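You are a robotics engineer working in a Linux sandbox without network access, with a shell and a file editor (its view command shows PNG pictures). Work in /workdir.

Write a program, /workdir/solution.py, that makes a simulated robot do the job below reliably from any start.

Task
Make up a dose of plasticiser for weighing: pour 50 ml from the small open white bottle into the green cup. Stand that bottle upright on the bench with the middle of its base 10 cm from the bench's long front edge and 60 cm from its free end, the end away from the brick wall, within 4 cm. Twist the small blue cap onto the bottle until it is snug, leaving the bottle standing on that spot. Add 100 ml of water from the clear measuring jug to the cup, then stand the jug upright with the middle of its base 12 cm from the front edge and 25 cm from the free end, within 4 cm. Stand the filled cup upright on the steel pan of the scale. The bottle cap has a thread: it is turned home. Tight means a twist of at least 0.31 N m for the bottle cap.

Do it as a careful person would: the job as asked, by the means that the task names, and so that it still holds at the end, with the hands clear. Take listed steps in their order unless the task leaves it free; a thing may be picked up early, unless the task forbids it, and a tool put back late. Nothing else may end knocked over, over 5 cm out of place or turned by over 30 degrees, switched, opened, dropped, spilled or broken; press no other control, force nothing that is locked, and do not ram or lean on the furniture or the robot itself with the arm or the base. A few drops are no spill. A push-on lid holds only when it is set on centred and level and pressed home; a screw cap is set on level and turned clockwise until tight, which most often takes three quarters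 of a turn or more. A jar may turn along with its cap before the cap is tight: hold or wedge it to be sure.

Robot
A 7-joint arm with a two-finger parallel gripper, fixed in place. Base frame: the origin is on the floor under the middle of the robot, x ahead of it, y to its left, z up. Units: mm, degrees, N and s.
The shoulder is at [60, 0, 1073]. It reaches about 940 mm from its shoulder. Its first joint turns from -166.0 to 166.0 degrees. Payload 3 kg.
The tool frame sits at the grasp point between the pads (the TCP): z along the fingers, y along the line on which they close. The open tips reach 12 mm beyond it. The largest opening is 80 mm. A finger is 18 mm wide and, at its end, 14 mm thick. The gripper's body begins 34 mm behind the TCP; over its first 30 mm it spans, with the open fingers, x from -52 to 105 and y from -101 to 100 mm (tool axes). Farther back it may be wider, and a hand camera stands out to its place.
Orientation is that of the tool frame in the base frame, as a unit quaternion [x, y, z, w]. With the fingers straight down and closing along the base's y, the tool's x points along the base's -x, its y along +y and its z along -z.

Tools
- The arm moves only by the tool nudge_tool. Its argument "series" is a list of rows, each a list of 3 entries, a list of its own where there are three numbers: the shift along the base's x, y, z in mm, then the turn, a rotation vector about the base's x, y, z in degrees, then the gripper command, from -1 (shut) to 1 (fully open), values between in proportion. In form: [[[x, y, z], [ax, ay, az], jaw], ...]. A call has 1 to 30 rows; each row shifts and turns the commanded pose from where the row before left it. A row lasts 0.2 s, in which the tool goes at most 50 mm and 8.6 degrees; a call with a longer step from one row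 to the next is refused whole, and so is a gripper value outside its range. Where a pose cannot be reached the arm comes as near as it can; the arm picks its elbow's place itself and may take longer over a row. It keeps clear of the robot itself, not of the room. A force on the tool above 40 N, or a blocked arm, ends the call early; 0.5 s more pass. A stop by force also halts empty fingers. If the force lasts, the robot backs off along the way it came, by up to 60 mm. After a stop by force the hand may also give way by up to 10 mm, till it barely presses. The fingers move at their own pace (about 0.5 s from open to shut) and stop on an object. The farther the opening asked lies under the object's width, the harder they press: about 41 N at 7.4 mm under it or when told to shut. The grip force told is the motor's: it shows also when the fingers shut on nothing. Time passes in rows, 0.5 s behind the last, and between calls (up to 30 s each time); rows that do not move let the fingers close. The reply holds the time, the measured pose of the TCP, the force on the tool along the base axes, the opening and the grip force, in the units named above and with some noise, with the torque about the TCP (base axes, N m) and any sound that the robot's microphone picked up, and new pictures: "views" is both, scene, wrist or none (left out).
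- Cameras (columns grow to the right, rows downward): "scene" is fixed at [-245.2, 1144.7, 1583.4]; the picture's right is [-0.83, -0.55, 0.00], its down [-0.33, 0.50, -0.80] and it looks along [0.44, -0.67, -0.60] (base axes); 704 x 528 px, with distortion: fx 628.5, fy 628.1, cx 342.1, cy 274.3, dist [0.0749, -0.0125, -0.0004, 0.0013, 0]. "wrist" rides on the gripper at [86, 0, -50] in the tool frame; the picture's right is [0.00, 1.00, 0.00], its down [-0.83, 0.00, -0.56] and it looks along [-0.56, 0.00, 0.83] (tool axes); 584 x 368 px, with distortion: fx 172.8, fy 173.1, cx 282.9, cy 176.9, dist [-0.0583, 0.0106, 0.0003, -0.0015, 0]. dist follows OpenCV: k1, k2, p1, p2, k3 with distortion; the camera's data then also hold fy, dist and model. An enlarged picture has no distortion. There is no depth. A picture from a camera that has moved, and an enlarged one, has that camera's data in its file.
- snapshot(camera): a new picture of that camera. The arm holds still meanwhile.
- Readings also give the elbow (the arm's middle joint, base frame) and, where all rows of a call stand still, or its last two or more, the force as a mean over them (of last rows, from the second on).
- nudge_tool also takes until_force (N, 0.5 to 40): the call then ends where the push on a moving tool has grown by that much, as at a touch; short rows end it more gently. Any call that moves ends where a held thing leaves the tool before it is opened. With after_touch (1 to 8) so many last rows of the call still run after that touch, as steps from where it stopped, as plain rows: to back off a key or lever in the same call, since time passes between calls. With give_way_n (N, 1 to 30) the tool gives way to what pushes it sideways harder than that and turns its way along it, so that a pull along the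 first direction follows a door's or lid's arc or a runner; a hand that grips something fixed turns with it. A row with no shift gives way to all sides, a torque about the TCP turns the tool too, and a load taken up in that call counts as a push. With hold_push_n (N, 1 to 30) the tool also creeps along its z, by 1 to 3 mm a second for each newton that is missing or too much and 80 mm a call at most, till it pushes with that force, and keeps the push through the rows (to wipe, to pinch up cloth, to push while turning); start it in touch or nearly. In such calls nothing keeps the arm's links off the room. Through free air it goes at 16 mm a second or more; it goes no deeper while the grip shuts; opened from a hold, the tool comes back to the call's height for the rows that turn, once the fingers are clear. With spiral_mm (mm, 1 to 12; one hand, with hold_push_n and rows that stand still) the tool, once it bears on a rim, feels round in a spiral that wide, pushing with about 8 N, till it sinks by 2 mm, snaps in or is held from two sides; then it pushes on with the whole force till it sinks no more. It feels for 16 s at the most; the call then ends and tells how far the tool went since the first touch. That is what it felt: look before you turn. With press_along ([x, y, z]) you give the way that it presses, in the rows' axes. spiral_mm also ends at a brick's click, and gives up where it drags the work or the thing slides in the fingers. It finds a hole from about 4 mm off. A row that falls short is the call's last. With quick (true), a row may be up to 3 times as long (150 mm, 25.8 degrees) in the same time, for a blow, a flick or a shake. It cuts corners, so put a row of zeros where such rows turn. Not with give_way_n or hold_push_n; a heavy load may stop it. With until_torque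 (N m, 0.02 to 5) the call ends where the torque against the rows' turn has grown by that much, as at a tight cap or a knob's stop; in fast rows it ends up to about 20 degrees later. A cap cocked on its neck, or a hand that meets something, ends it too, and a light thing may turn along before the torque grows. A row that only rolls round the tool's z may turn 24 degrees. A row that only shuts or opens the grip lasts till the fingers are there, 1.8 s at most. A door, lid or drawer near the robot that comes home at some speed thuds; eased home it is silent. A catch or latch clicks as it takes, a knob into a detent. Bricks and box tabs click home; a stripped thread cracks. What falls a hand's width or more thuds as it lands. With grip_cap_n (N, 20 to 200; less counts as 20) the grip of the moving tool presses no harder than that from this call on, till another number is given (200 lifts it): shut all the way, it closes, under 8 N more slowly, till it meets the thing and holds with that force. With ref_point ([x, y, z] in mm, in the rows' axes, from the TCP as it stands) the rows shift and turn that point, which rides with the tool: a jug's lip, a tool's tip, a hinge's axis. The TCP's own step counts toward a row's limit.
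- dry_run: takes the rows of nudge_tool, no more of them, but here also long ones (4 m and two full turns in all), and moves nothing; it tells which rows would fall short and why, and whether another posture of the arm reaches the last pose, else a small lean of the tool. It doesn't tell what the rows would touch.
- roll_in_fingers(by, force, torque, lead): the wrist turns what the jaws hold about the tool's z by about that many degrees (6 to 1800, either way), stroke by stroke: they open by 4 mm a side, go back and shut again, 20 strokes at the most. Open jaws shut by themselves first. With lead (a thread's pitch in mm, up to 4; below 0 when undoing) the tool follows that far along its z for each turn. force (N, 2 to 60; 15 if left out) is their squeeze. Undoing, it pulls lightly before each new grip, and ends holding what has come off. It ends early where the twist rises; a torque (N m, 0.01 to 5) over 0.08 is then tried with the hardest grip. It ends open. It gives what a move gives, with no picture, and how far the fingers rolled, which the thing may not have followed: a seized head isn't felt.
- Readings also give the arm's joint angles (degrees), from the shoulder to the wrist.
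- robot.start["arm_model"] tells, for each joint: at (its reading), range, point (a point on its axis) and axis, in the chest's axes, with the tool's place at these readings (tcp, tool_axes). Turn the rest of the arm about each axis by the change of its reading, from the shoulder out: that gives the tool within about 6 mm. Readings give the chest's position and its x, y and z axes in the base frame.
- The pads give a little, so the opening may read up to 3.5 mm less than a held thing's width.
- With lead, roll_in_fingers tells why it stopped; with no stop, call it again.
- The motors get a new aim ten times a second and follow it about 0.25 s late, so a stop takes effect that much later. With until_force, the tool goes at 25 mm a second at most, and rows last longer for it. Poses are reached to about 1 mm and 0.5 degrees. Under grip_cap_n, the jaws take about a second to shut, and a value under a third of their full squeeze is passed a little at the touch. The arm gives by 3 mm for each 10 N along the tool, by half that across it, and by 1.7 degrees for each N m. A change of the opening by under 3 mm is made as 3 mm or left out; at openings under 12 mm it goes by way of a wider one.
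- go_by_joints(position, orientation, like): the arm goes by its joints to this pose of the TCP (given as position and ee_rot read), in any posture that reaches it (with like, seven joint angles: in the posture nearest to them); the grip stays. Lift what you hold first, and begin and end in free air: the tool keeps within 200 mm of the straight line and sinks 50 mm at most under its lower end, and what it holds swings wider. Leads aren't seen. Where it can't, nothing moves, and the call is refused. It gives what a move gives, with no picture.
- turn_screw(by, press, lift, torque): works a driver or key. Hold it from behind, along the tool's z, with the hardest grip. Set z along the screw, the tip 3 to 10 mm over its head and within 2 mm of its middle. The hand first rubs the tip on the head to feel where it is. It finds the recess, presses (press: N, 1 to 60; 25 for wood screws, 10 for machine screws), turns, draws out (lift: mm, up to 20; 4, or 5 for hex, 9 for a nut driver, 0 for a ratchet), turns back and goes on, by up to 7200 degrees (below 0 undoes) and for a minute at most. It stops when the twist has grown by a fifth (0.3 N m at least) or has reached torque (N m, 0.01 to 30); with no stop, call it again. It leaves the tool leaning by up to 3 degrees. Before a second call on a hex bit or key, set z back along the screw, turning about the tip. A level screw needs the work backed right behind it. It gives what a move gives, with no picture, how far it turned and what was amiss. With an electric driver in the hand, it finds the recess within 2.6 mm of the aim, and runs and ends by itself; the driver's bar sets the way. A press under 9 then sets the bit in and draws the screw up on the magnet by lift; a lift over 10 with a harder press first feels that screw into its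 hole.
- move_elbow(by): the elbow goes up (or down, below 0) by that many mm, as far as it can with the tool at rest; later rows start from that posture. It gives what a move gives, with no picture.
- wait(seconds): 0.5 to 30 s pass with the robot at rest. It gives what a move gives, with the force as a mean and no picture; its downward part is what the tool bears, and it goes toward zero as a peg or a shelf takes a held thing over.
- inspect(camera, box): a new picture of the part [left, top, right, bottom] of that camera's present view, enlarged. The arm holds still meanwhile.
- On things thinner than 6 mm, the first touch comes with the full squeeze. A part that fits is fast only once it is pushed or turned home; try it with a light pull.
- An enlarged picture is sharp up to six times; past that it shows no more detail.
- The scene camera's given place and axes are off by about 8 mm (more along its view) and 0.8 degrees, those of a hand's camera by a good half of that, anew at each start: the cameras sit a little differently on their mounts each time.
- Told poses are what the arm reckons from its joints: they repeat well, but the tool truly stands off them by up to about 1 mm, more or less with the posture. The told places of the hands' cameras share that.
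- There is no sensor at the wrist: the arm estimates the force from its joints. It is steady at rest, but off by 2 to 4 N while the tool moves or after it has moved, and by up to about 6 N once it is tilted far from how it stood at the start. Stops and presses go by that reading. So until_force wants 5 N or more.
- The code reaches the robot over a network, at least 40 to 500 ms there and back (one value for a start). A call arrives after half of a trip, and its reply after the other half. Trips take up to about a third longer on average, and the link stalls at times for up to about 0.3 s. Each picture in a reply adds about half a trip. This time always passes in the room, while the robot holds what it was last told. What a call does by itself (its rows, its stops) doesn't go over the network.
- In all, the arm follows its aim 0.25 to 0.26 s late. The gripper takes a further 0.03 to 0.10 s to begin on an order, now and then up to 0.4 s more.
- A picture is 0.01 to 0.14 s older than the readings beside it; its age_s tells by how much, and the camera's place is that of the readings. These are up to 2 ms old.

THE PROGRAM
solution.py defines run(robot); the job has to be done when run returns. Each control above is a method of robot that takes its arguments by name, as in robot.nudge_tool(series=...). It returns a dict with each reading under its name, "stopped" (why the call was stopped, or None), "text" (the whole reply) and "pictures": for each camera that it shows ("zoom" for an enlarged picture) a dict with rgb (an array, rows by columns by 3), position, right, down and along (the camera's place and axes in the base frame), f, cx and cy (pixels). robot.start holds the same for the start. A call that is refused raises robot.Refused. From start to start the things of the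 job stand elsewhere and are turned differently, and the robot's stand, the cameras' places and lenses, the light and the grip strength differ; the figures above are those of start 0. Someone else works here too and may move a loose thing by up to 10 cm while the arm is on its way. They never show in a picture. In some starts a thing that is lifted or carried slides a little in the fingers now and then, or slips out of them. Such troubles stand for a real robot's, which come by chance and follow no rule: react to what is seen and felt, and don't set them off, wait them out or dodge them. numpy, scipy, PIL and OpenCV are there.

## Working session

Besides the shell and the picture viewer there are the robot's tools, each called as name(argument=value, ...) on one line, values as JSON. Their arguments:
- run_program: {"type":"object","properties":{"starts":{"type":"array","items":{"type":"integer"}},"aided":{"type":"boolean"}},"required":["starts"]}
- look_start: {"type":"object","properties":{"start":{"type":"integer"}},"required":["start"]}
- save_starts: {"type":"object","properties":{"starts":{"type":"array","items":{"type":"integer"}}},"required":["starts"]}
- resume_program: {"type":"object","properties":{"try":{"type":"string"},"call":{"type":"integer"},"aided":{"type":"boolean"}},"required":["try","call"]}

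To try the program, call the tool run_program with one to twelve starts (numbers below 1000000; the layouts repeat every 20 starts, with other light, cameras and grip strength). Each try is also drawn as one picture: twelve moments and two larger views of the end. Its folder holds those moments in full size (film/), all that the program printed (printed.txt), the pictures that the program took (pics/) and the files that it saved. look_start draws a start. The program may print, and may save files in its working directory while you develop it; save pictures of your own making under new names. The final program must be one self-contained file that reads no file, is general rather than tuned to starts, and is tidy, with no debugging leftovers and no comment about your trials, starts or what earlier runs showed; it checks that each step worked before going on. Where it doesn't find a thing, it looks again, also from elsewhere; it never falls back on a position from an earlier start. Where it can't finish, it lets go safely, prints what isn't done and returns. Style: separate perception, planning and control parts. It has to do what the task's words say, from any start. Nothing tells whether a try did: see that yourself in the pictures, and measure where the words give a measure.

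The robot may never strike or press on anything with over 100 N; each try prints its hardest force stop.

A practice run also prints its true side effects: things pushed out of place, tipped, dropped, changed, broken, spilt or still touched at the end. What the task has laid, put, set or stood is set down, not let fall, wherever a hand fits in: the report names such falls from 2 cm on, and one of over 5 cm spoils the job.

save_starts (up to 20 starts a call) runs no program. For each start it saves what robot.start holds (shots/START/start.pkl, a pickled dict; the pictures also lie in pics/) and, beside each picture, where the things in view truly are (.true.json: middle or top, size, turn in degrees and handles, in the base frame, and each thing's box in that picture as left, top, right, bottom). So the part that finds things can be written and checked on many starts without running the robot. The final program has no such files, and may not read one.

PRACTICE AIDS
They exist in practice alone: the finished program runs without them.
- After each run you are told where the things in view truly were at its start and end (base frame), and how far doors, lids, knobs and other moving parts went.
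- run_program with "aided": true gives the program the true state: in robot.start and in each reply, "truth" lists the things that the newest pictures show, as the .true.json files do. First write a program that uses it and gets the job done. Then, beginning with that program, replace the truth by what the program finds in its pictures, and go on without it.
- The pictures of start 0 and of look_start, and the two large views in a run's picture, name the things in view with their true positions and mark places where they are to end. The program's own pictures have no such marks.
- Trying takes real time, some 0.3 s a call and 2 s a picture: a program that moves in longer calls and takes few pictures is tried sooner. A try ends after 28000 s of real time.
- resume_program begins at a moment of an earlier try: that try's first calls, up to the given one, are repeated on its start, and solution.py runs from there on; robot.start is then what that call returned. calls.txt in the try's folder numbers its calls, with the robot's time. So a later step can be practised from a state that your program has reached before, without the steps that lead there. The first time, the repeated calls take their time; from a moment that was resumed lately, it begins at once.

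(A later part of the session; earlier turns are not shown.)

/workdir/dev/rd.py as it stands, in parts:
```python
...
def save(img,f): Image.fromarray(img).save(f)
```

```bash
cd /workdir && cat src/50_hands*.py
```

```text
class Loose(Trouble):
    """A thing has slid in the fingers, or out of them, and is to be gripped anew."""


def exceeds(slide, limits):
    return np.linalg.norm(slide[:3]) >= limits[0] or abs(slide[3]) >= limits[1]


class Handler:
    """Takes things up and puts them down, checking by eye and by touch."""

    SLIDE = {"bottle": (2.5, 1.2), "jug": (4.0, 2.5), "cap": (4.5, 4.0)}     # the least shift and turn that count
    LOOSE = {"bottle": (9.0, 8.0), "jug": (7.0, 9.0), "cap": (6.5, 4.0)}     # those that call for a new grip
    LEAST_SUPPORT = {"bottle": 0.42, "jug": 0.3, "cap": 0.45}

    def __init__(self, arm, observer, planner):
        self.arm, self.observer, self.planner, self.scene = arm, observer, planner, planner.scene
        self.grip = None        # how the hand holds something, if it does
        self.key = None         # that thing's stance
        self.origin = None      # where it stood
        self.taken = None       # its pose in the tool when it was gripped
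        self.looks = None       # that pose as the camera saw it
        self.slide = None       # how it has slid since
        self.hold_seen = True   # whether the last look showed that
        self.unseen = 0         # how many holds in a row were given up because it did not

    @property
    def held(self):
        """The held thing's name and its present pose."""
        return self.grip.name, self.arm.tool @ self.grip.held

    def go_to_hover(self, plans):
        """Open the fingers and go to the start of the best of these plans. Gives that plan, or None."""
        plans = [plan for plan in plans if plan.hover is not None]
        choice = plans and self.planner.best_way(self.arm.joints, np.array([plan.hover for plan in plans]),
                                                 np.array([plan.merit for plan in plans]), self.arm.gap)
        if not choice:
            return None
        self.arm.grip(plans[choice[0]].grip.opening)
        self.arm.swing(choice[1])
        return plans[choice[0]]

    def pick(self, name, planning):
        """Find a thing, take it up in the best way that planning offers and give that plan."""
        for _ in range(4):
            self.observer.locate(name)
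            self.observer.check_others(name)
            plan = self.go_to_hover(planning())
            if plan is not None and self.take(plan.grip, plan.yaw):
                return plan
        raise Trouble(f"the {name} could not be taken up")

    def take(self, grip, yaw):
        """From the hover go in, grip and lift a little; back out if the thing has moved or isn't held."""
        arm, scene, name = self.arm, self.scene, grip.name
        planned, passed = scene.foot[name], []
        for offset in grip.way_in:
            passed.append(grip.tool_at(upright_key(scene.foot[name], yaw), offset))
            arm.glide(passed[-1], 120.0)
            seen = self.observer.confirm(name, scene.foot[name], yaw, strictness=0.75)
            turned = name == "jug" and abs(wrap(scene.yaw[name] - yaw)) > 8.0
            if not seen or turned or np.linalg.norm(scene.foot[name] - planned) > 9.0:
                break
        else:
            key = upright_key(scene.foot[name], yaw)
            arm.glide(grip.tool_at(key, grip.way_in[-1]))
            if not arm.press(grip.tool_at(key)[:3, 3] - arm.aim[:3, 3], 9.0, 4.0):
                if self.close_on(grip, key):
                    return True
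            arm.grip(grip.opening)
        arm.glide(np.array(passed[::-1]), 120.0)
        return False

    def pinch(self, grip):
        self.arm.grip(SHUT)
        return grip.gap[0] <= self.arm.gap <= grip.gap[1]

    def close_on(self, grip, key):
        """Shut the fingers, note how the thing looks in them and try the hold with a small lift.

        A centring grip pinches twice, a quarter turn apart.
        """
        if not self.pinch(grip):
            return False
        if grip.name in self.SLIDE:
            self.looks = slid(fit_held(self.view_hold(grip), grip.name, grip.held)[0], grip.held)[0]
        if grip.centring:
            first, key = key, key + [0.0, 0.0, 0.0, 90.0, 0.0]
            self.arm.grip(self.arm.gap + 5.0)
            self.arm.grip(grip.opening)
            self.arm.glide(np.array([grip.tool_at(each, 25.0 * UP) for each in (first, key)]), 80.0, 40.0)
            self.arm.glide(grip.tool_at(key), 30.0)
            if not self.pinch(grip):
                return False
        self.grip, self.key, self.origin = copy.copy(grip), key, key[:3]
        self.taken, self.slide, self.hold_seen = grip.held, np.zeros(4), True
        del self.scene.foot[grip.name]
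        self.lift(12.0, 30.0)
        return True

    def lift(self, height, speed=50.0):
        self.carry([np.r_[self.key[:2], max(self.key[2], self.origin[2] + height), self.key[3:]]], speed)

    def carry(self, keys, speed=120.0, turn_speed=28.0):
        """Take the held thing through key stances."""
        keys = np.array([self.key] + list(keys))
        try:
            self.arm.glide(key_path(keys[None], self.grip.held, 20.0, 4.0)[0], speed, turn_speed)
            self.key = keys[-1]
        except Trouble:
            self.key = key_of(self.held[1], self.key[3])
            raise
        finally:
            self.check_hold()

    def check_hold(self):
        if self.arm.gap < self.grip.gap[0] or "left the tool" in (self.arm.reading["stopped"] or ""):
            name, self.grip = self.grip.name, None
            self.scene.foot[name] = np.r_[self.key[:2], BENCH_Z]
            raise Loose(f"the {name} slipped out of the fingers")

    def view_hold(self, grip):
        foot = (self.arm.tool @ grip.held)[:3, 3]
        return self.observer.close_up_of("cap", foot, 10.0) if grip.name == "cap" else self.observer.wide()

    def watch_hold(self):
        """Look how the thing sits in the fingers and allow for any slide. Tells whether it has slid."""
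        name = self.grip.name
        if name not in self.SLIDE:
            return False
        slide, rating, gain = fit_held(self.view_hold(self.grip), name, self.looks, self.slide)
        self.hold_seen = rating > self.LEAST_SUPPORT[name]
        if rating < 0.75 * self.LEAST_SUPPORT[name] or gain < 0.06 or not exceeds(slide - self.slide, self.SLIDE[name]):
            return False
        self.slide, self.grip.held = slide, slid(slide, self.taken)[0]
        return True

    def demand_firm_hold(self):
        """Ask for a new grip if the thing has slid far, or is out of sight where a new grip may bring it back."""
        name = self.grip.name
        self.unseen = 0 if self.hold_seen else self.unseen + 1
        if exceeds(self.slide, self.LOOSE[name]) or 0 < self.unseen <= 3:
            raise Loose(f"the {name} no longer sits as it was gripped")

    def put_down(self, goal):
        """Carry the held thing to a goal, set it down and draw the hand back."""
        if abs(self.key[4]) < 5.0:
            self.lift(self.grip.height - (self.origin[2] - BENCH_Z))
        merits, paths = placings(self.planner, self.grip, self.arm.joints[None], self.key[None], goal)
        if merits[0] < 0.0:
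            raise Trouble(f"there is no free way for the {self.grip.name}")
        self.carry(paths[0, 1:4])
        self.watch_hold()
        self.carry(paths[0, 4:], 80.0)
        self.set_down(goal[2])

    def set_down(self, level):
        """Lower the held thing until it stands, let go and draw the hand back."""
        arm, grip = self.arm, self.grip
        self.watch_hold()
        self.carry([np.r_[self.key[:2], level + 25.0, self.key[3], 0.0]], 50.0)
        for _ in range(3):
            touched = arm.press(-45.0 * UP, 8.0, 1.5)
            self.check_hold()
            if touched and self.held[1][2, 3] < level + 4.0:
                break
        if not touched:
            raise Trouble(f"the {grip.name} found nothing to stand on")
        self.scene.foot[grip.name], self.scene.yaw[grip.name] = np.r_[self.held[1][:2, 3], level], self.key[3]
        self.grip = None
        arm.grip(grip.opening)
        turned = stance(upright_key(np.zeros(3), self.key[3]))
        arm.glide(np.array([pose(carried(turned, offset)) @ arm.aim for offset in grip.way_in[::-1]]), 100.0)

    def let_go(self):
        """After a mishap: stand whatever is still in the fingers on the bench and take the hand clear."""
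        arm = self.arm
        try:
            if self.grip is not None:
                self.observer.check_others(held=self.held)
                self.put_down(free_spot(self.planner, self.grip.name, np.r_[self.origin[:2], BENCH_Z], 60.0)[0])
                return
        except Trouble:
            if self.grip is not None:
                self.carry([np.r_[self.key[:4], 0.0]])
                self.scene.foot[self.grip.name], self.grip = np.r_[self.key[:2], BENCH_Z], None
        arm.aim = arm.tool
        if arm.opening == SHUT and arm.gap > 0.6 and arm.reading["gripper_force"] > 5.0:
            for _ in range(5):
                if arm.press(-75.0 * UP, 8.0, 2.5):
                    break
        if arm.opening == SHUT:
            arm.grip(OPEN if arm.gap > 8.0 or arm.tool[2, 2] > -0.7 else 30.0)
        self.draw_back()

    def draw_back(self):
        """Leave along the fingers and rise, unless there is more room straight up."""
        arm = self.arm
        back, rise = -70.0 * arm.tool[:3, 2], max(BENCH_Z + 260.0 - arm.tool[2, 3], 10.0) * UP
        corners = ((back, back * [1.0, 1.0, 0.0] + np.maximum(rise, back * UP)), (0.3 * rise, rise))
        offsets = [np.r_[np.linspace(np.zeros(3), first, 4), np.linspace(first, last, 6)] for first, last in corners]
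        ways = np.array([[pose(offset) @ arm.aim for offset in each] for each in offsets])
        near = tuple(name for name, foot in self.scene.foot.items() if np.linalg.norm((foot - arm.tool[:3, 3])[:2]) < 70.0)
        safety = self.planner.follow(np.array([arm.joints] * 2), ways, arm.gap, touching=near + ("bench",))[0]
        arm.glide(ways[int(safety[0] < min(safety[1], 0.2))], 80.0)


# A dip: the tilt that it reached, how much a slide may have taken off that, the doubt about it, and whether it was short.
Dip = collections.namedtuple("Dip", "tilt sag doubt short")


class Doser:
    """Pours a dose into the cup in dips and reads the level between them.

    While much is missing, the vessel runs dry at each tilt, so that its shape limits what can come out.
    The rest is topped up in short dips. After a slide or a new grip, the bottle's brim is found again by eye.
    """

    FIRST_TILT = {"bottle": 75.0, "jug": 54.0}      # up to which even a well filled vessel keeps everything
    TILT_DOUBT = {"bottle": 1.4, "jug": 1.8}        # how well the tilt is known from one hold to another
    SAG_DOUBT = 0.3                                 # how well it is known what a slide has taken off the tilt
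    DRY_CREDIT = 0.15                               # what each dip that gives nothing takes off the doubt
    SHORT_SHARE = {"bottle": 0.6, "jug": 0.85}      # of what could flow out, that does so in a short dip
    LONG_DIP, SHORT_DIP = 7.0, 0.5                  # s
    TOP_UP = 20.0
    CLOSE_ENOUGH = (2.2, 3.5)                       # in a steady hold; in a changed one
    LEAST_GAIN = 1.5                                # that tells a flow from the gauge's noise

    def __init__(self, handler, name, amount, before=None):
        self.handler, self.name, self.amount = handler, name, amount
        self.arm, self.observer, self.scene = handler.arm, handler.observer, handler.scene
        self.tilt = self.FIRST_TILT[name]           # up to which the vessel keeps everything in its present hold
        self.sure_tilt = self.tilt                  # the same in any hold
        self.wet_tilt = np.inf                      # the tilt at which it last poured
        self.last = None                            # a dip that is yet to be gauged
        self.dry = False                            # whether the last dip was a short one that gave nothing
        self.hold_changed = True                    # whether the vessel has slid or been gripped anew since
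        self.before = before                        # what the cup held at first
        self.poured = 0.0

    @property
    def missing(self):
        return self.amount - self.poured

    def pour(self, goal):
        """With the vessel in the hand, pour until the dose is in the cup."""
        handler = self.handler
        pouring, course = Pouring(handler.planner, handler.grip, goal), None
        self.tilt, self.last, self.hold_changed = self.sure_tilt, None, True
        handler.lift(handler.grip.height)
        for _ in range(40):
            if course is None:
                course = self.go_to_gauge(pouring)
            self.follow_hold(pouring.gauge_key(*course))
            if not self.gauge():
                course = None
            elif self.missing < self.CLOSE_ENOUGH[self.hold_changed]:
                return
            elif self.tilt > pouring.high - 1.0:
                raise Trouble(f"the {self.name} has run empty after {self.poured:.0f} ml")
            else:
                handler.demand_firm_hold()
                self.dip(pouring, *course)
        raise Trouble(f"only {self.poured:.0f} ml have come out of the {self.name}")

    def follow_hold(self, key):
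        """If the vessel has slid, bring it back to this stance and count only on what is sure of its tilts."""
        handler = self.handler
        has_slid = handler.watch_hold()
        if not handler.hold_seen:
            self.last = None
        if has_slid:
            sag = max(key[4] - key_of(handler.held[1], key[3])[4], 0.0) + self.SAG_DOUBT
            self.tilt, self.last = self.sure_tilt, self.last and self.last._replace(sag=sag)
            self.hold_changed = True
            handler.carry([key], 50.0, 10.0)

    def go_to_gauge(self, pouring):
        """Choose the heading to pour in and go where the camera looks into the cup: (yaw, side)."""
        merit, _, yaw, side = pouring.headings(self.arm.joints[None], self.handler.key[None])
        if merit < 0.0:
            raise Trouble(f"there is no room to pour from the {self.name}")
        self.handler.carry(pouring.to_gauge(self.handler.key, yaw, side)[1:])
        return yaw, side

    def gauge(self):
        """Read how much has been poured. If the cup has been moved, find it again instead and say no.

        A vessel that has slid may be in the way of the view; it is then gripped anew.
        """
        handler, cup = self.handler, self.scene.foot["cup"]
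        mishap, least_shown = (Loose, 0.8) if handler.slide.any() else (Trouble, 0.4)
        view = self.observer.confirm("cup", cup, reach=12.0, held=handler.held)
        if view is None:
            if not self.observer.spot("cup", held=handler.held):
                aside = handler.key + np.r_[90.0 * heading(bearing(handler.key[:3] - cup)) + 40.0 * UP, 0.0, 0.0]
                if handler.grip.rate(handler.planner, self.arm.joints, [[handler.key, aside]])[0][0] > 0.0:
                    handler.carry([aside])
                if not self.observer.spot("cup", held=handler.held):
                    raise mishap("the cup is no longer in view")
            return False
        level = read_level(view, self.scene.foot["cup"], least_shown)
        if level is None or cup_volume(level) < (self.before or 0.0) + self.poured - 18.0:
            raise mishap("the level in the cup is not to be seen")
        self.note(cup_volume(level))
        return True

    def note(self, volume):
        """Take in what the cup holds, which cannot fall much."""
        if self.before is None:
            self.before = volume
        gain = max(volume - self.before - self.poured, -2.0)
        self.poured += gain
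        if self.last is not None:
            self.learn(self.last, gain)
            self.last = None

    def learn(self, dip, gain):
        """Tell from a dip's gain how far the vessel can now be tilted; a short one has left some of what could flow."""
        name = self.name
        if gain >= self.LEAST_GAIN and self.before + self.poured > LEAST_READABLE:
            self.tilt = self.sure_tilt = next_tilt(name, self.sure_tilt, gain)
            self.wet_tilt = dip.tilt
        left = max(gain, 0.0) * (1.0 / self.SHORT_SHARE[name] - 1.0) * dip.short
        self.tilt = max(self.tilt, next_tilt(name, dip.tilt - dip.sag, -left))
        self.sure_tilt = max(min(self.sure_tilt + self.DRY_CREDIT * (gain < self.LEAST_GAIN), self.tilt),
                             min(self.tilt - dip.doubt, self.wet_tilt - 0.4))
        self.dry = dip.short and gain < self.LEAST_GAIN

    def allowance(self):
        """How much the next dip may set free, and whether it is to be a short one."""
        if self.missing > self.TOP_UP:
            return 0.88 * self.missing - 7.0, False
        return self.missing + 3.5 if self.dry else 0.8 * self.missing / self.SHORT_SHARE[self.name], True

    def tilt_to(self, pouring, yaw, tilt):
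        """Tilt the vessel on, slowly at the last and allowing for the arm's lag. Gives the tilt that it has reached."""
        handler = self.handler
        if tilt - 0.8 > handler.key[4]:
            handler.carry(pouring.tilting(yaw, handler.key[4], tilt - 0.8), turn_speed=4.0)
        lag = handler.key[4] - key_of(handler.held[1], yaw)[4]
        handler.carry([pour_key(self.name, pouring.cup, yaw, tilt + lag)], turn_speed=2.0)
        return key_of(handler.held[1], yaw)[4]

    def seek_brim(self, pouring, yaw):
        """If the camera sees into the bottle's neck, tilt on in small steps until the liquid shows there."""
        handler = self.handler
        neck = NeckWatch(self.observer.wide(), slid(handler.slide, handler.looks)[0])
        if not (neck.can_tell and handler.hold_seen):
            return
        reached = self.tilt_to(pouring, yaw, self.sure_tilt - 1.0)
        while neck.is_dry(self.observer.wide()) and handler.key[4] < pouring.high - 2.0:
            reached = self.tilt_to(pouring, yaw, reached + 0.6)
        self.tilt, self.dry = reached - 0.4, False
        self.sure_tilt = min(self.sure_tilt, self.tilt)

    def dip(self, pouring, yaw, side):
        """Tilt the vessel over the cup by as much as the missing amount allows, and come back."""
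        handler = self.handler
        way = pouring.dip(yaw, side, max(self.tilt - 5.0, pouring.low))
        handler.carry(way[1:])
        if self.name == "bottle" and self.hold_changed and self.poured > LEAST_READABLE:
            self.seek_brim(pouring, yaw)
        amount, short = self.allowance()
        self.tilt_to(pouring, yaw, next_tilt(self.name, self.tilt, amount))
        self.arm.rest(self.SHORT_DIP if short else self.LONG_DIP)
        reached, unslid = key_of(handler.held[1], yaw)[4], key_of(self.arm.tool @ handler.taken, yaw)[4]
        self.last = Dip(reached, 0.0, self.TILT_DOUBT[self.name] + max(reached - unslid, 0.0), short)
        self.hold_changed = False
        handler.carry(pouring.tilting(yaw, handler.key[4], way[-1][4]) + way[::-1])


class Capper:
    """Sets the cap on the bottle, runs it down its thread and tightens it."""

    RUNNING_PUSH = 12.0
    FIRM_PUSH = 37.0        # the bench's friction under this push is what holds the bottle against the twist
    TWIST_ERROR = 0.03      # how far the arm's reading of the twist may be off
    PECKS = sorted(itertools.product((0.0, 2.0, -2.0, 4.0, -4.0), (0.0, 1.8, -1.8), [0.0]), key=np.linalg.norm)

    def __init__(self, handler):
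        self.handler = handler
        self.arm, self.observer, self.planner, self.scene = handler.arm, handler.observer, handler.planner, handler.scene
        self.grip = cap_grip()
        self.sank = []          # for each turn on the thread, whether the cap went down
        self.twist = 0.0
        self.begun = False

    @property
    def roll(self):
        return np.degrees(self.arm.joints[6])

    def set_on(self):
        """Fetch the cap and seat it level on the neck."""
        handler = self.handler
        for _ in range(3):
            goal = handler.pick("cap", lambda: cap_plans(self.planner)).goal
            if goal is None:
                break
            handler.put_down(goal)
        else:
            raise Trouble("the cap does not stay in easy reach")
        route = cap_route(handler.origin, self.scene.foot["bottle"], handler.key[3])
        if handler.grip.rate(self.planner, self.arm.joints, [[handler.key] + route])[0][0] < 0.0:
            raise Trouble("there is no free way for the cap")
        handler.carry(route, 100.0)
        self.seat(self.sight_mouth())
        self.scene.capped = True
        handler.grip = None

    def sight_mouth(self):
        """The middle of the mouth, seen from two sides so that the camera's own errors cancel."""
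        handler, feet = self.handler, []
        for turn in (self.roll - STROKE[0] - 180.0, 180.0):
            handler.carry([handler.key + [0.0, 0.0, 0.0, turn, 0.0]], turn_speed=40.0)
            foot = self.scene.foot["bottle"]
            view = self.observer.close_up(foot + circle(MOUTH_RADIUS + 12.0, 12) + HEIGHT["bottle"] * UP)
            foot, rating = fit_mouth(view, foot)
            if rating < 0.4:
                raise Trouble("the bottle's mouth is not where it stood")
            feet.append(foot + (self.arm.tool - view.tool)[:3, 3] * [1.0, 1.0, 0.0])
        self.scene.foot["bottle"] = np.mean(feet, 0)
        return self.scene.foot["bottle"] + HEIGHT["bottle"] * UP

    def seat(self, mouth):
        """Lower the cap over the neck; where it meets the rim, try again close by, chiefly along the pads."""
        handler, yaw = self.handler, self.handler.key[3]
        handler.watch_hold()
        handler.demand_firm_hold()
        for offset in carried(pose(turn=yaw * UP), self.PECKS):
            handler.carry([upright_key(mouth + offset, yaw, 4.0)], 40.0)
            handler.carry([upright_key(mouth + offset, yaw, -4.5)], 10.0)
            if self.arm.tool[2, 3] - self.arm.aim[2, 3] < 2.4:
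                self.arm.bear_down(self.RUNNING_PUSH)
                if mouth[2] - 18.0 < handler.held[1][2, 3] < mouth[2] - 4.5:
                    return
                self.arm.bear_down(0.0)
            handler.carry([upright_key(mouth + offset, yaw, 4.0)], 30.0)
        handler.lift(handler.grip.height)
        raise Trouble("the cap does not go over the neck")

    def come_back(self):
        """Return to a cap that already sits on the bottle."""
        foot = self.observer.locate("bottle") + CAP_HOME * UP
        if self.handler.go_to_hover(plans_over_cap(self.planner, foot)) is None:
            raise Trouble("there is no free way to the cap")

    def release(self):
        """Take the push off, so that no finger drags the cap along, and open."""
        self.arm.shift(self.arm.tool[:3, 3] - self.arm.aim[:3, 3] + 2.5 * UP, 30.0)
        self.arm.grip(self.grip.opening)

    def regrip(self):
        """Let go, turn back to the start of a stroke and grip the cap anew, level and with the whole pads."""
        arm = self.arm
        self.release()
        foot, yaw = self.scene.foot["bottle"] + CAP_HOME * UP, bearing(arm.aim[:3, 0])
        keys = [upright_key(foot, yaw + turn) for turn in (0.0, 0.0, self.roll - STROKE[0])]
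        arm.glide(key_path([keys], self.grip.held)[0], 60.0, 40.0)
        if arm.press(-4.0 * UP, 9.0):
            raise Trouble("the fingers met the bottle")
        if not self.handler.pinch(self.grip) or arm.gap < 2.0 * OUTLINE["cap"][0, 0] - 0.9:
            raise Trouble("the fingers missed the cap's middle")

    def turn(self, angle, push, drop=0.0, step=8.0):
        """Turn the cap on under a push. Gives how far it sank, or None if that was cut short."""
        arm = self.arm
        if self.roll + angle > STROKE[1] + 10.0 or arm.tool[2, 3] < BENCH_Z + CAP_HOME + 3.0:
            self.regrip()
        steady = abs(arm.push - push) < 5.0 or arm.bear_down(push, 0.8 if push > 30.0 else 2.0)
        before = arm.tool[2, 3]
        if not steady or arm.twist(angle, drop, step):
            self.regrip()
            return None
        self.scene.foot["bottle"] = np.r_[arm.tool[:2, 3], BENCH_Z]
        return before - arm.tool[2, 3]

    def run_down(self):
        """Turn the cap under a light push until it has gone down its thread and sinks no more."""
        drop = THREAD_LEAD * 70.0 / 360.0
        for _ in range(14):
            sunk = self.turn(70.0, self.RUNNING_PUSH, drop)
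            if sunk is not None:
                self.sank.append(sunk > 0.45 * drop)
            if sum(self.sank) >= 2 and not any(self.sank[-2:]):
                return
        raise Trouble("the cap does not run down its thread")

    def mean_twist(self, push, count):
        """The twist as the cap is turned on in small steps under this push, eased where the arm stops at it."""
        twists, least = [], 0.9 * push
        for _ in range(2 * count):
            if self.turn(4.0, push, step=2.0) is None:
                push = max(push - 0.8, least)
            else:
                twists.append(self.arm.torque)
            if len(twists) == count:
                return np.mean(twists[3:])
        raise Trouble("the push on the cap does not stay steady")

    def tighten(self):
        """Press the bottle onto the bench and turn until it has been dragged round for a while."""
        self.regrip()
        idle = self.mean_twist(0.0, 14)
        for _ in range(3):
            self.twist = max(self.twist, self.mean_twist(self.FIRM_PUSH, 18) - idle)
            if self.twist > TIGHT:
                return
        if self.twist < TIGHT - self.TWIST_ERROR:
            raise Trouble(f"the cap's twist came to only {self.twist:.2f} N m")

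    def close(self):
        """Do what is left to do of the capping, and take the hand clear."""
        if self.scene.capped:
            self.come_back()
        else:
            self.set_on()
        try:
            self.regrip()
            self.run_down()
            self.tighten()
        finally:
            self.release()
            self.arm.shift(90.0 * UP)
```

View /workdir/runs/049_start131/film.png

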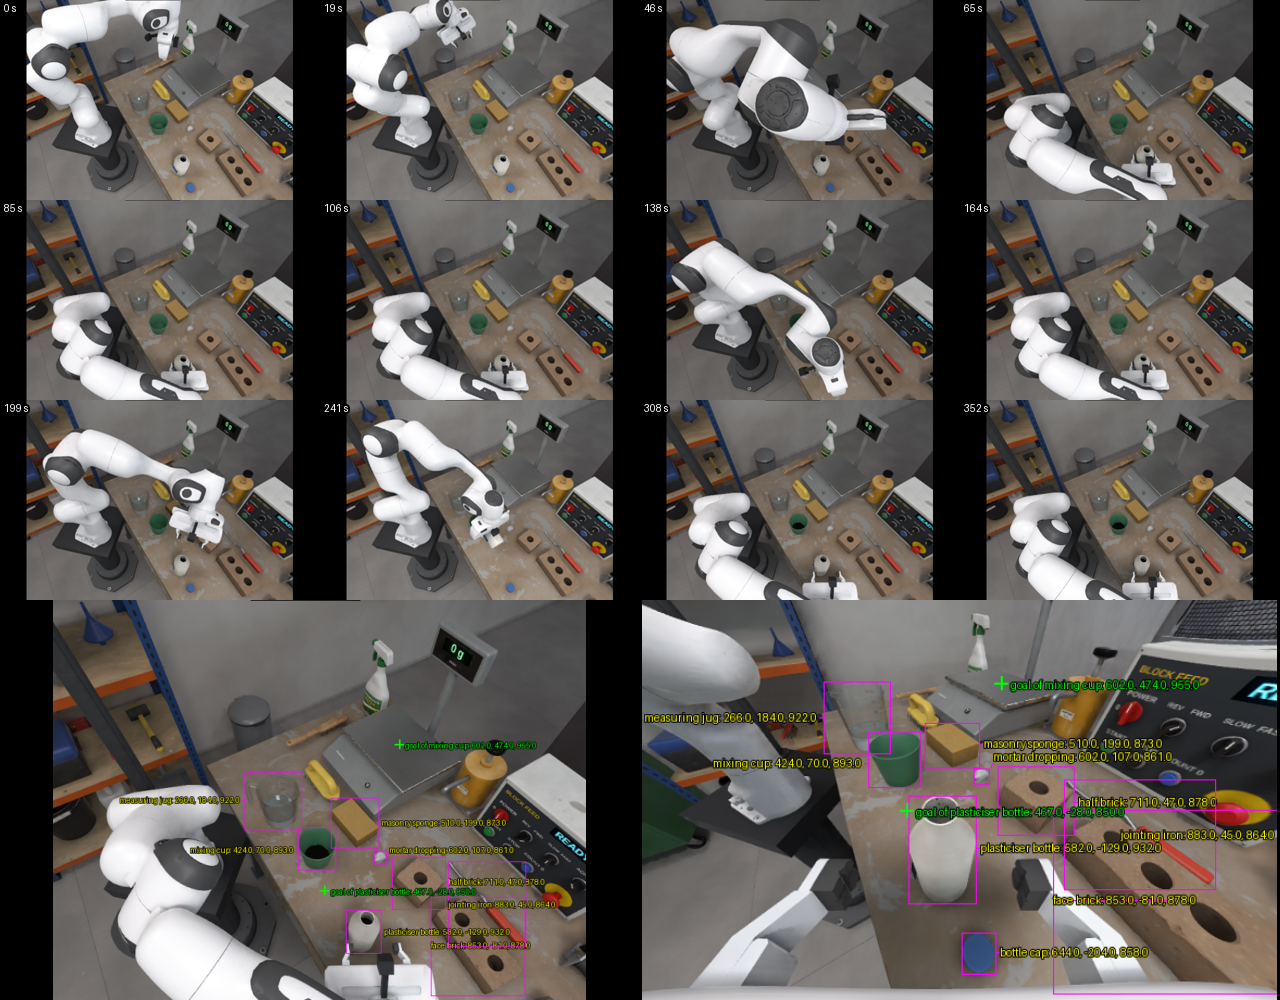

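```bash
cd /workdir && cat src/26_close*.py && cat src/60_job*.py | head -120 && grep -n "inspect" runs/049_start131/calls.txt | tr '\n' ';' && ls runs/049_start131/pics/*zoom.png | tr '\n' ' '
```

```text
# ---- close looks: what the hand holds, the bottle's mouth, the level in the cup

CUP_FLOOR = 4.35                    # the height from which the level counts
CUP_INNER = (36.8, 0.153)           # the inner radius there, and its growth with height
LEAST_READABLE = 12.0               # less cannot be told from the shade along the floor's edge
BORE = INNER["bottle"][-1, 0]       # the inner radius of the bottle's neck

# How far a held thing may have sunk in the fingers, and how far it may have swung.
SLIDE_RANGE = {"bottle": ((0.0, 10.0, 20.0, 30.0), (0.0, 12.0, 24.0, 36.0)),
               "jug": ((0.0, 10.0, 18.0), (-24.0, -12.0, 0.0, 12.0, 24.0)),
               "cap": ((0.0, 8.0), (-12.0, 0.0, 12.0))}


def mouth_edges():
    ring = circle(1.0, 72)
    return [Edge("light", (MOUTH_RADIUS - 1.0) * ring + HEIGHT["bottle"] * UP, -ring, 0.5)]


def fit_mouth(view, foot):
    """The bottle's foot as its mouth shows it, and the support for that."""
    key, rating = np.r_[foot, 0.0, 0.0], 0.0
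    for width, step, count in ((1.2, 0.8, 7), (0.6, 0.25, 3)):
        key, rating = best_of(lambda keys: support(view, mouth_edges(), stance(keys), width),
                              key, [step, step, 0, 0, 0], count, 2)
    return key[:3], rating


def shows_in_mouth(points, eye):
    """Whether an eye sees these points inside the bottle through its mouth, all in the bottle's frame."""
    at_mouth = points + (eye - points) * (HEIGHT["bottle"] - points[:, 2:]) / np.maximum(eye[2] - points[:, 2:], 1.0)
    return np.hypot(*at_mouth[:, :2].T) < BORE - 0.7


def contours_in_hand(name, eye):
    """The lines of a held thing that show to an eye in its frame. From so close, the jug's water hides its foot."""
    if name == "jug":
        return [jug_contour(eye, foot=False)]
    rings = [ring(radius, height, 2 * int(radius + 6.0)) for radius, height in OUTLINE[name]]
    outer = Contour(flanks(name, eye, 3.0) + (rings[1::2] if name == "bottle" else rings))
    outer.keep(~is_hidden(name, outer.points * [1.03, 1.03, 1.0], eye, np.arange(3.0, 120.0, 2.0)))
    if name == "cap":
        return [outer]
    throat, lip = (Contour([ring(BORE, height, 44)]) for height in INNER[name][-2:, 1])
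    return [outer, lip, throat.keep(shows_in_mouth(throat.points, eye))]


def slid(slides, held):
    """Poses in the tool after slides on the pads: shifts along x, y and z, then a turn about y."""
    slides = np.atleast_2d(slides)
    frames = np.tile(np.eye(4), (len(slides), 1, 1))
    frames[:, :3, :3] = Rotation.from_rotvec(slides[:, 3:] * [0.0, 1.0, 0.0], degrees=True).as_matrix()
    frames[:, :3, 3] = (frames[:, :3, :3] @ slides[:, :3, None])[..., 0]
    return frames @ held


def fit_held(view, name, held, last=None):
    """How a held thing has slid from a pose in the tool: (slide, support, gain in support over the last slide).

    With no last slide the thing has only just been gripped, and the fit is a fine one. Later it is
    sought wherever it may have sunk and swung to without falling.
    """
    fresh = last is None
    last = np.zeros(4) if fresh else last
    down = -np.array([held[0, 2], 0.0, held[2, 2], 0.0]) / np.hypot(held[0, 2], held[2, 2])
    aside = np.array([down[2], 0.0, -down[0], 0.0])

    def rater(near, scale):
        contours = contours_in_hand(name, eye_in(view.tool @ slid(near, held)[0], view))
        return lambda tried: (support(view, contours, view.tool @ slid(tried, held), scale, 0.3)
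                              - 0.005 * np.minimum(np.linalg.norm((tried - last) * [1.0, 2.0, 1.0, 0.6], axis=1), 12.0)
                              - 0.02 * np.maximum(np.abs(tried @ aside) - 4.0, 0.0)
                              - 0.05 * np.maximum(-tried @ down - (3.0 if fresh else 1.0), 0.0))

    found = [last]
    if not fresh:
        seeds = [sink * down + [0.0, 0.0, 0.0, turn] for sink, turn in itertools.product(*SLIDE_RANGE[name])]
        rough = [best_of(rater(seed, 6.0), seed, [2.0, 0.0, 2.0, 2.0], 3, 1) for seed in seeds]
        found += [slide for slide, _ in sorted(rough, key=lambda each: -each[1])[:3]]
    for scale, steps, count in ((2.5, [1.0, 0.6 * fresh, 1.0, 0.8], 3), (1.2, [0.35, 0.3 * fresh, 0.35, 0.3], 2)):
        found = [best_of(rater(each, scale), each, steps, count, 1)[0] for each in found]
    ratings = [float(rater(each, 1.2)(each[None])[0]) for each in found + [last]]
    best = int(np.argmax(ratings[:-1]))
    return found[best], ratings[best], ratings[best] - ratings[-1]


class NeckWatch:
    """Tells when the dark plasticiser comes into the held bottle's neck, from how the neck looked while dry."""

    LEAST_SHADE = np.log(30.0)      # against which the plasticiser still shows

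    def __init__(self, view, held):
        wall = np.vstack([circle(BORE, 30, -30.0, 30.0) + (HEIGHT["bottle"] - depth) * UP for depth in np.arange(1.0, 9.0, 0.5)])
        shades = view.sample("light", carried(view.tool @ held, wall))
        usable = shows_in_mouth(wall, eye_in(view.tool @ held, view)) & (shades > self.LEAST_SHADE)
        self.wall, self.dry = carried(held, wall[usable]), shades[usable]
        self.can_tell = usable.mean() > 0.55

    def is_dry(self, view):
        """Whether all but a few drops of the wall is as it was."""
        return np.mean(np.abs(view.sample("light", carried(view.tool, self.wall)) - self.dry) < 0.35) > 0.88


def cup_volume(level):
    depth = max(level - CUP_FLOOR, 0.0)
    low, high = CUP_INNER[0], CUP_INNER[0] + CUP_INNER[1] * depth
    return np.pi * depth * (low * low + low * high + high * high) / 3000.0


def steps_in(chart, places, span):
    """For each column of a chart, where its steepest rise lies, and whether that is a clear one."""
    rise = np.nan_to_num(chart[2 * span:] - chart[:-2 * span])
    near = np.abs(np.arange(len(rise))[:, None] - rise.argmax(0)) < 2 * span
    weights = np.maximum(rise - 0.6 * rise.max(0), 0.0) * near
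    return places[span:-span] @ weights / np.maximum(weights.sum(0), 1e-9), rise.max(0) > 0.15


def true_to_rim(view, cup):
    """The cup's foot, set true to the far part of its rim; None if that doesn't show."""
    ways, offsets = heading(bearing(cup - view.eye) + np.arange(-75.0, 75.1, 2.5)), np.arange(-4.0, 4.0, 0.1)
    rim = cup + (OUTLINE["cup"][-1, 0] + offsets)[:, None, None] * ways + HEIGHT["cup"] * UP
    offsets, clear = steps_in(-view.sample("green", rim), offsets, 8)
    if clear.mean() < 0.4:
        return None
    fit = least_squares(lambda shift: ways[clear, :2] @ shift - offsets[clear], np.zeros(2), loss="cauchy", f_scale=0.2)
    return cup + np.r_[fit.x, 0.0]


def read_level(view, cup, least_shown):
    """How high the liquid stands on the cup's far wall; None if less than the given share of that wall shows.

    The level is found where the green begins. A wet film greys the wall above it, so it is then
    measured as the step in brightness, in those columns where nothing is mirrored in the liquid.
    """
    cup = true_to_rim(view, cup)
    if cup is None:
        return None
    ways, heights = heading(bearing(cup - view.eye) + np.arange(-50.0, 50.1, 2.0)), np.arange(CUP_FLOOR - 6.0, 70.0, 0.1)
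    wall = cup + (CUP_INNER[0] + CUP_INNER[1] * (heights - CUP_FLOOR))[:, None, None] * ways + heights[:, None, None] * UP
    wall = wall[:, np.isfinite(view.sample("green", wall)).all(0)]
    if wall.shape[1] < least_shown * len(ways):
        return None
    levels, clear = steps_in(view.sample("green", wall), heights, 15)
    if clear.mean() < 0.4:
        return CUP_FLOOR
    rough = float(np.median(levels[clear]))
    near = np.abs(heights - rough) < 4.5
    bright = np.exp(view.sample("light", wall[near]))
    bright /= bright[-1]
    dark = np.argsort(bright[heights[near] < rough - 1.0].max(0))[:len(ways) // 3]
    levels, clear = steps_in(bright[:, dark], heights[near], 8)
    return float(np.median(levels[clear])) if clear.mean() > 0.5 else rough


# ======================================================================================
# The job
# ======================================================================================

class Job:
    """The steps of the task. Each can be begun again after a mishap and goes on from where it was."""

    TRIES = 5
    NEW_GRIPS = 30
    LEAST_ROOM = 14.0

    def __init__(self, robot):
        self.arm, self.scene = Arm(robot), Scene()
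        self.planner = Planner(self.scene)
        self.observer = Observer(self.arm, self.planner)
        self.handler = Handler(self.arm, self.observer, self.planner)
        self.capper = Capper(self.handler)
        self.dosers = {"bottle": Doser(self.handler, "bottle", PLASTICISER_DOSE, before=0.0),
                       "jug": Doser(self.handler, "jug", WATER_DOSE)}

    def steps(self):
        return [("find the bench and the things", self.observer.survey),
                ("pour the plasticiser", lambda: self.dose("bottle")),
                ("stand the bottle on its spot", lambda: self.stand("bottle")),
                ("cap the bottle", self.cap),
                ("add the water", lambda: self.dose("jug")),
                ("stand the jug on its spot", lambda: self.stand("jug")),
                ("stand the cup on the scale", self.weigh),
                ("check that all is in place", self.check)]

    def attempt(self, step):
        """Do a step, and after a mishap free the hand and begin it again. Gives what the step reports."""
        failures, slips = 0, 0
        while True:
            try:
                return step()
            except Trouble as trouble:
                print(f"Mishap: {trouble}.")
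                self.free_hand()
                slips += isinstance(trouble, Loose)
                failures += not isinstance(trouble, Loose)
                if failures == self.TRIES or slips == self.NEW_GRIPS:
                    raise

    def free_hand(self):
        for _ in range(3):
            try:
                return self.handler.let_go()
            except Trouble as trouble:
                print(f"Mishap while letting go: {trouble}.")

    def goal_of(self, name):
        """Where a vessel is to stand; the cup is moved away first if it is in the way."""
        spot = self.scene.bench.point(*SPOTS[name])
        if free_spot(self.planner, name, spot)[1] < self.LEAST_ROOM and self.scene.foot["cup"][2] < PAN_Z:
            if self.handler.grip is not None:
                self.handler.let_go()
            plan = self.handler.pick("cup", lambda: cup_plans(self.planner, [clear_place(self.planner)]))
            self.handler.put_down(plan.goal)
        goal, room = free_spot(self.planner, name, spot)
        if room < 5.0:
            raise Trouble(f"the {name}'s spot is not free")
        return goal

    def take_vessel(self, name, planning):
        """Have a vessel in the hand; gives where it is to stand."""
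        goal = self.goal_of(name)
        if self.handler.grip is None:
            self.handler.pick(name, lambda: vessel_plans(self.planner, name, goal, planning))
        return goal

    def dose(self, name):
        self.dosers[name].pour(self.take_vessel(name, pouring_plan))
        return f"{self.dosers[name].poured:.0f} ml"

    def miss(self, name):
        """Look how far a vessel stands from its spot."""
        return np.linalg.norm(self.observer.locate(name) - self.scene.bench.point(*SPOTS[name]))

    def stand(self, name):
        for _ in range(3):
            if self.handler.grip is None and (miss := self.miss(name)) < SPOT_TOLERANCE - 10.0:
                return f"{miss:.0f} mm off"
            self.handler.put_down(self.take_vessel(name, moving_plan))
        raise Trouble(f"the {name} does not stay on its spot")

    def cap(self):
        if self.capper.begun:
            self.stand("bottle")
        self.capper.begun = True
        self.capper.close()
        return f"{self.capper.twist:.2f} N m, " + self.stand("bottle")

    def weigh(self):
        scene = self.scene
        goals = [scene.pan - nearer * heading(scene.bench.yaw + 90.0) for nearer in (0.0, 20.0, 40.0, 55.0)]
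        for _ in range(3):
            if scene.foot["cup"][2] == PAN_Z:
                offset = np.abs(scene.bench.local(self.observer.locate("cup")) - scene.bench.local(scene.pan))[:2]
                if (offset + OUTLINE["cup"][0, 0] < np.array(PAN_SIZE) / 2.0).all():
                    return f"{np.linalg.norm(offset):.0f} mm from the pan's middle"
            self.handler.put_down(self.handler.pick("cup", lambda: cup_plans(self.planner, goals)).goal)
        raise Trouble("the cup does not stay on the pan")

    def check(self):
        return ", ".join(f"{name} {self.stand(name)}" for name in SPOTS)


def run(robot):
    job = Job(robot)
    steps = job.steps()
    for index, (title, step) in enumerate(steps):
        try:
            report = job.attempt(step)
        except Trouble:
            print("Not done: " + "; ".join(title for title, _ in steps[index:]) + ".")
            return
        print(f"Done: {title}" + (f" ({report})." if report else "."))
4:4 4.0 s inspect;5:5 4.1 s inspect;9:9 8.8 s inspect;13:13 13.7 s inspect;23:23 26.7 s inspect;25:25 27.2 s inspect;26:26 27.4 s inspect;28:28 29.8 s inspect;30:30 30.7 s inspect;33:33 34.9 s inspect;35:35 36.9 s inspect;38:38 41.4 s inspect;45:45 51.2 s inspect;47:47 53.6 s inspect;56:56 71.4 s inspect;67:67 91.7 s inspect;73:73 98.1 s inspect;75:75 100.6 s inspect;84:84 116.8 s inspect;98:98 142.4 s inspect;106:106 153.9 s inspect;108:108 156.2 s inspect;117:117 172.9 s inspect;130:130 196.0 s inspect;137:137 204.8 s inspect;139:139 207.3 s inspect;148:148 225.0 s inspect;155:155 246.8 s inspect;162:162 268.8 s inspect;169:169 290.4 s inspect;180:180 309.8 s inspect;185:185 315.5 s inspect;187:187 317.9 s inspect;196:196 334.7 s inspect;runs/049_start131/pics/004_zoom.png runs/049_start131/pics/005_zoom.png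 runs/049_start131/pics/010_zoom.png runs/049_start131/pics/015_zoom.png runs/049_start131/pics/027_zoom.png runs/049_start131/pics/029_zoom.png runs/049_start131/pics/030_zoom.png runs/049_start131/pics/032_zoom.png runs/049_start131/pics/034_zoom.png runs/049_start131/pics/038_zoom.png runs/049_start131/pics/040_zoom.png runs/049_start131/pics/044_zoom.png runs/049_start131/pics/053_zoom.png runs/049_start131/pics/055_zoom.png runs/049_start131/pics/067_zoom.png runs/049_start131/pics/081_zoom.png runs/049_start131/pics/088_zoom.png runs/049_start131/pics/090_zoom.png runs/049_start131/pics/101_zoom.png runs/049_start131/pics/118_zoom.png runs/049_start131/pics/127_zoom.png runs/049_start131/pics/130_zoom.png runs/049_start131/pics/140_zoom.png runs/049_start131/pics/155_zoom.png runs/049_start131/pics/163_zoom.png runs/049_start131/pics/165_zoom.png runs/049_start131/pics/176_zoom.png runs/049_start131/pics/184_zoom.png runs/049_start131/pics/192_zoom.png runs/049_start131/pics/201_zoom.png runs/049_start131/pics/213_zoom.png runs/049_start131/pics/218_zoom.png runs/049_start131/pics/220_zoom.png runs/049_start131/pics/230_zoom.png 
```

```bash
cd /workdir && python3 - <<'E'
from PIL import Image, ImageDraw
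import glob
fs=sorted(glob.glob('runs/049_start131/pics/*zoom.png'))
fs=[f for f in fs if int(f.split('/')[-1][:3])>=60]
W=300
n=len(fs); cols=6; rows=(n+cols-1)//cols
M=Image.new('RGB',(cols*W,rows*W*3//4))
for i,f in enumerate(fs):
    im=Image.open(f).convert('RGB'); im.thumbnail((W,W*3//4)); ImageDraw.Draw(im).text((3,3),f.split('/')[-1][:3],fill=(255,255,0))
    M.paste(im,((i%cols)*W,(i//cols)*W*3//4))
M.save('/tmp/m.png'); print(n)
E
```

```text
20
```

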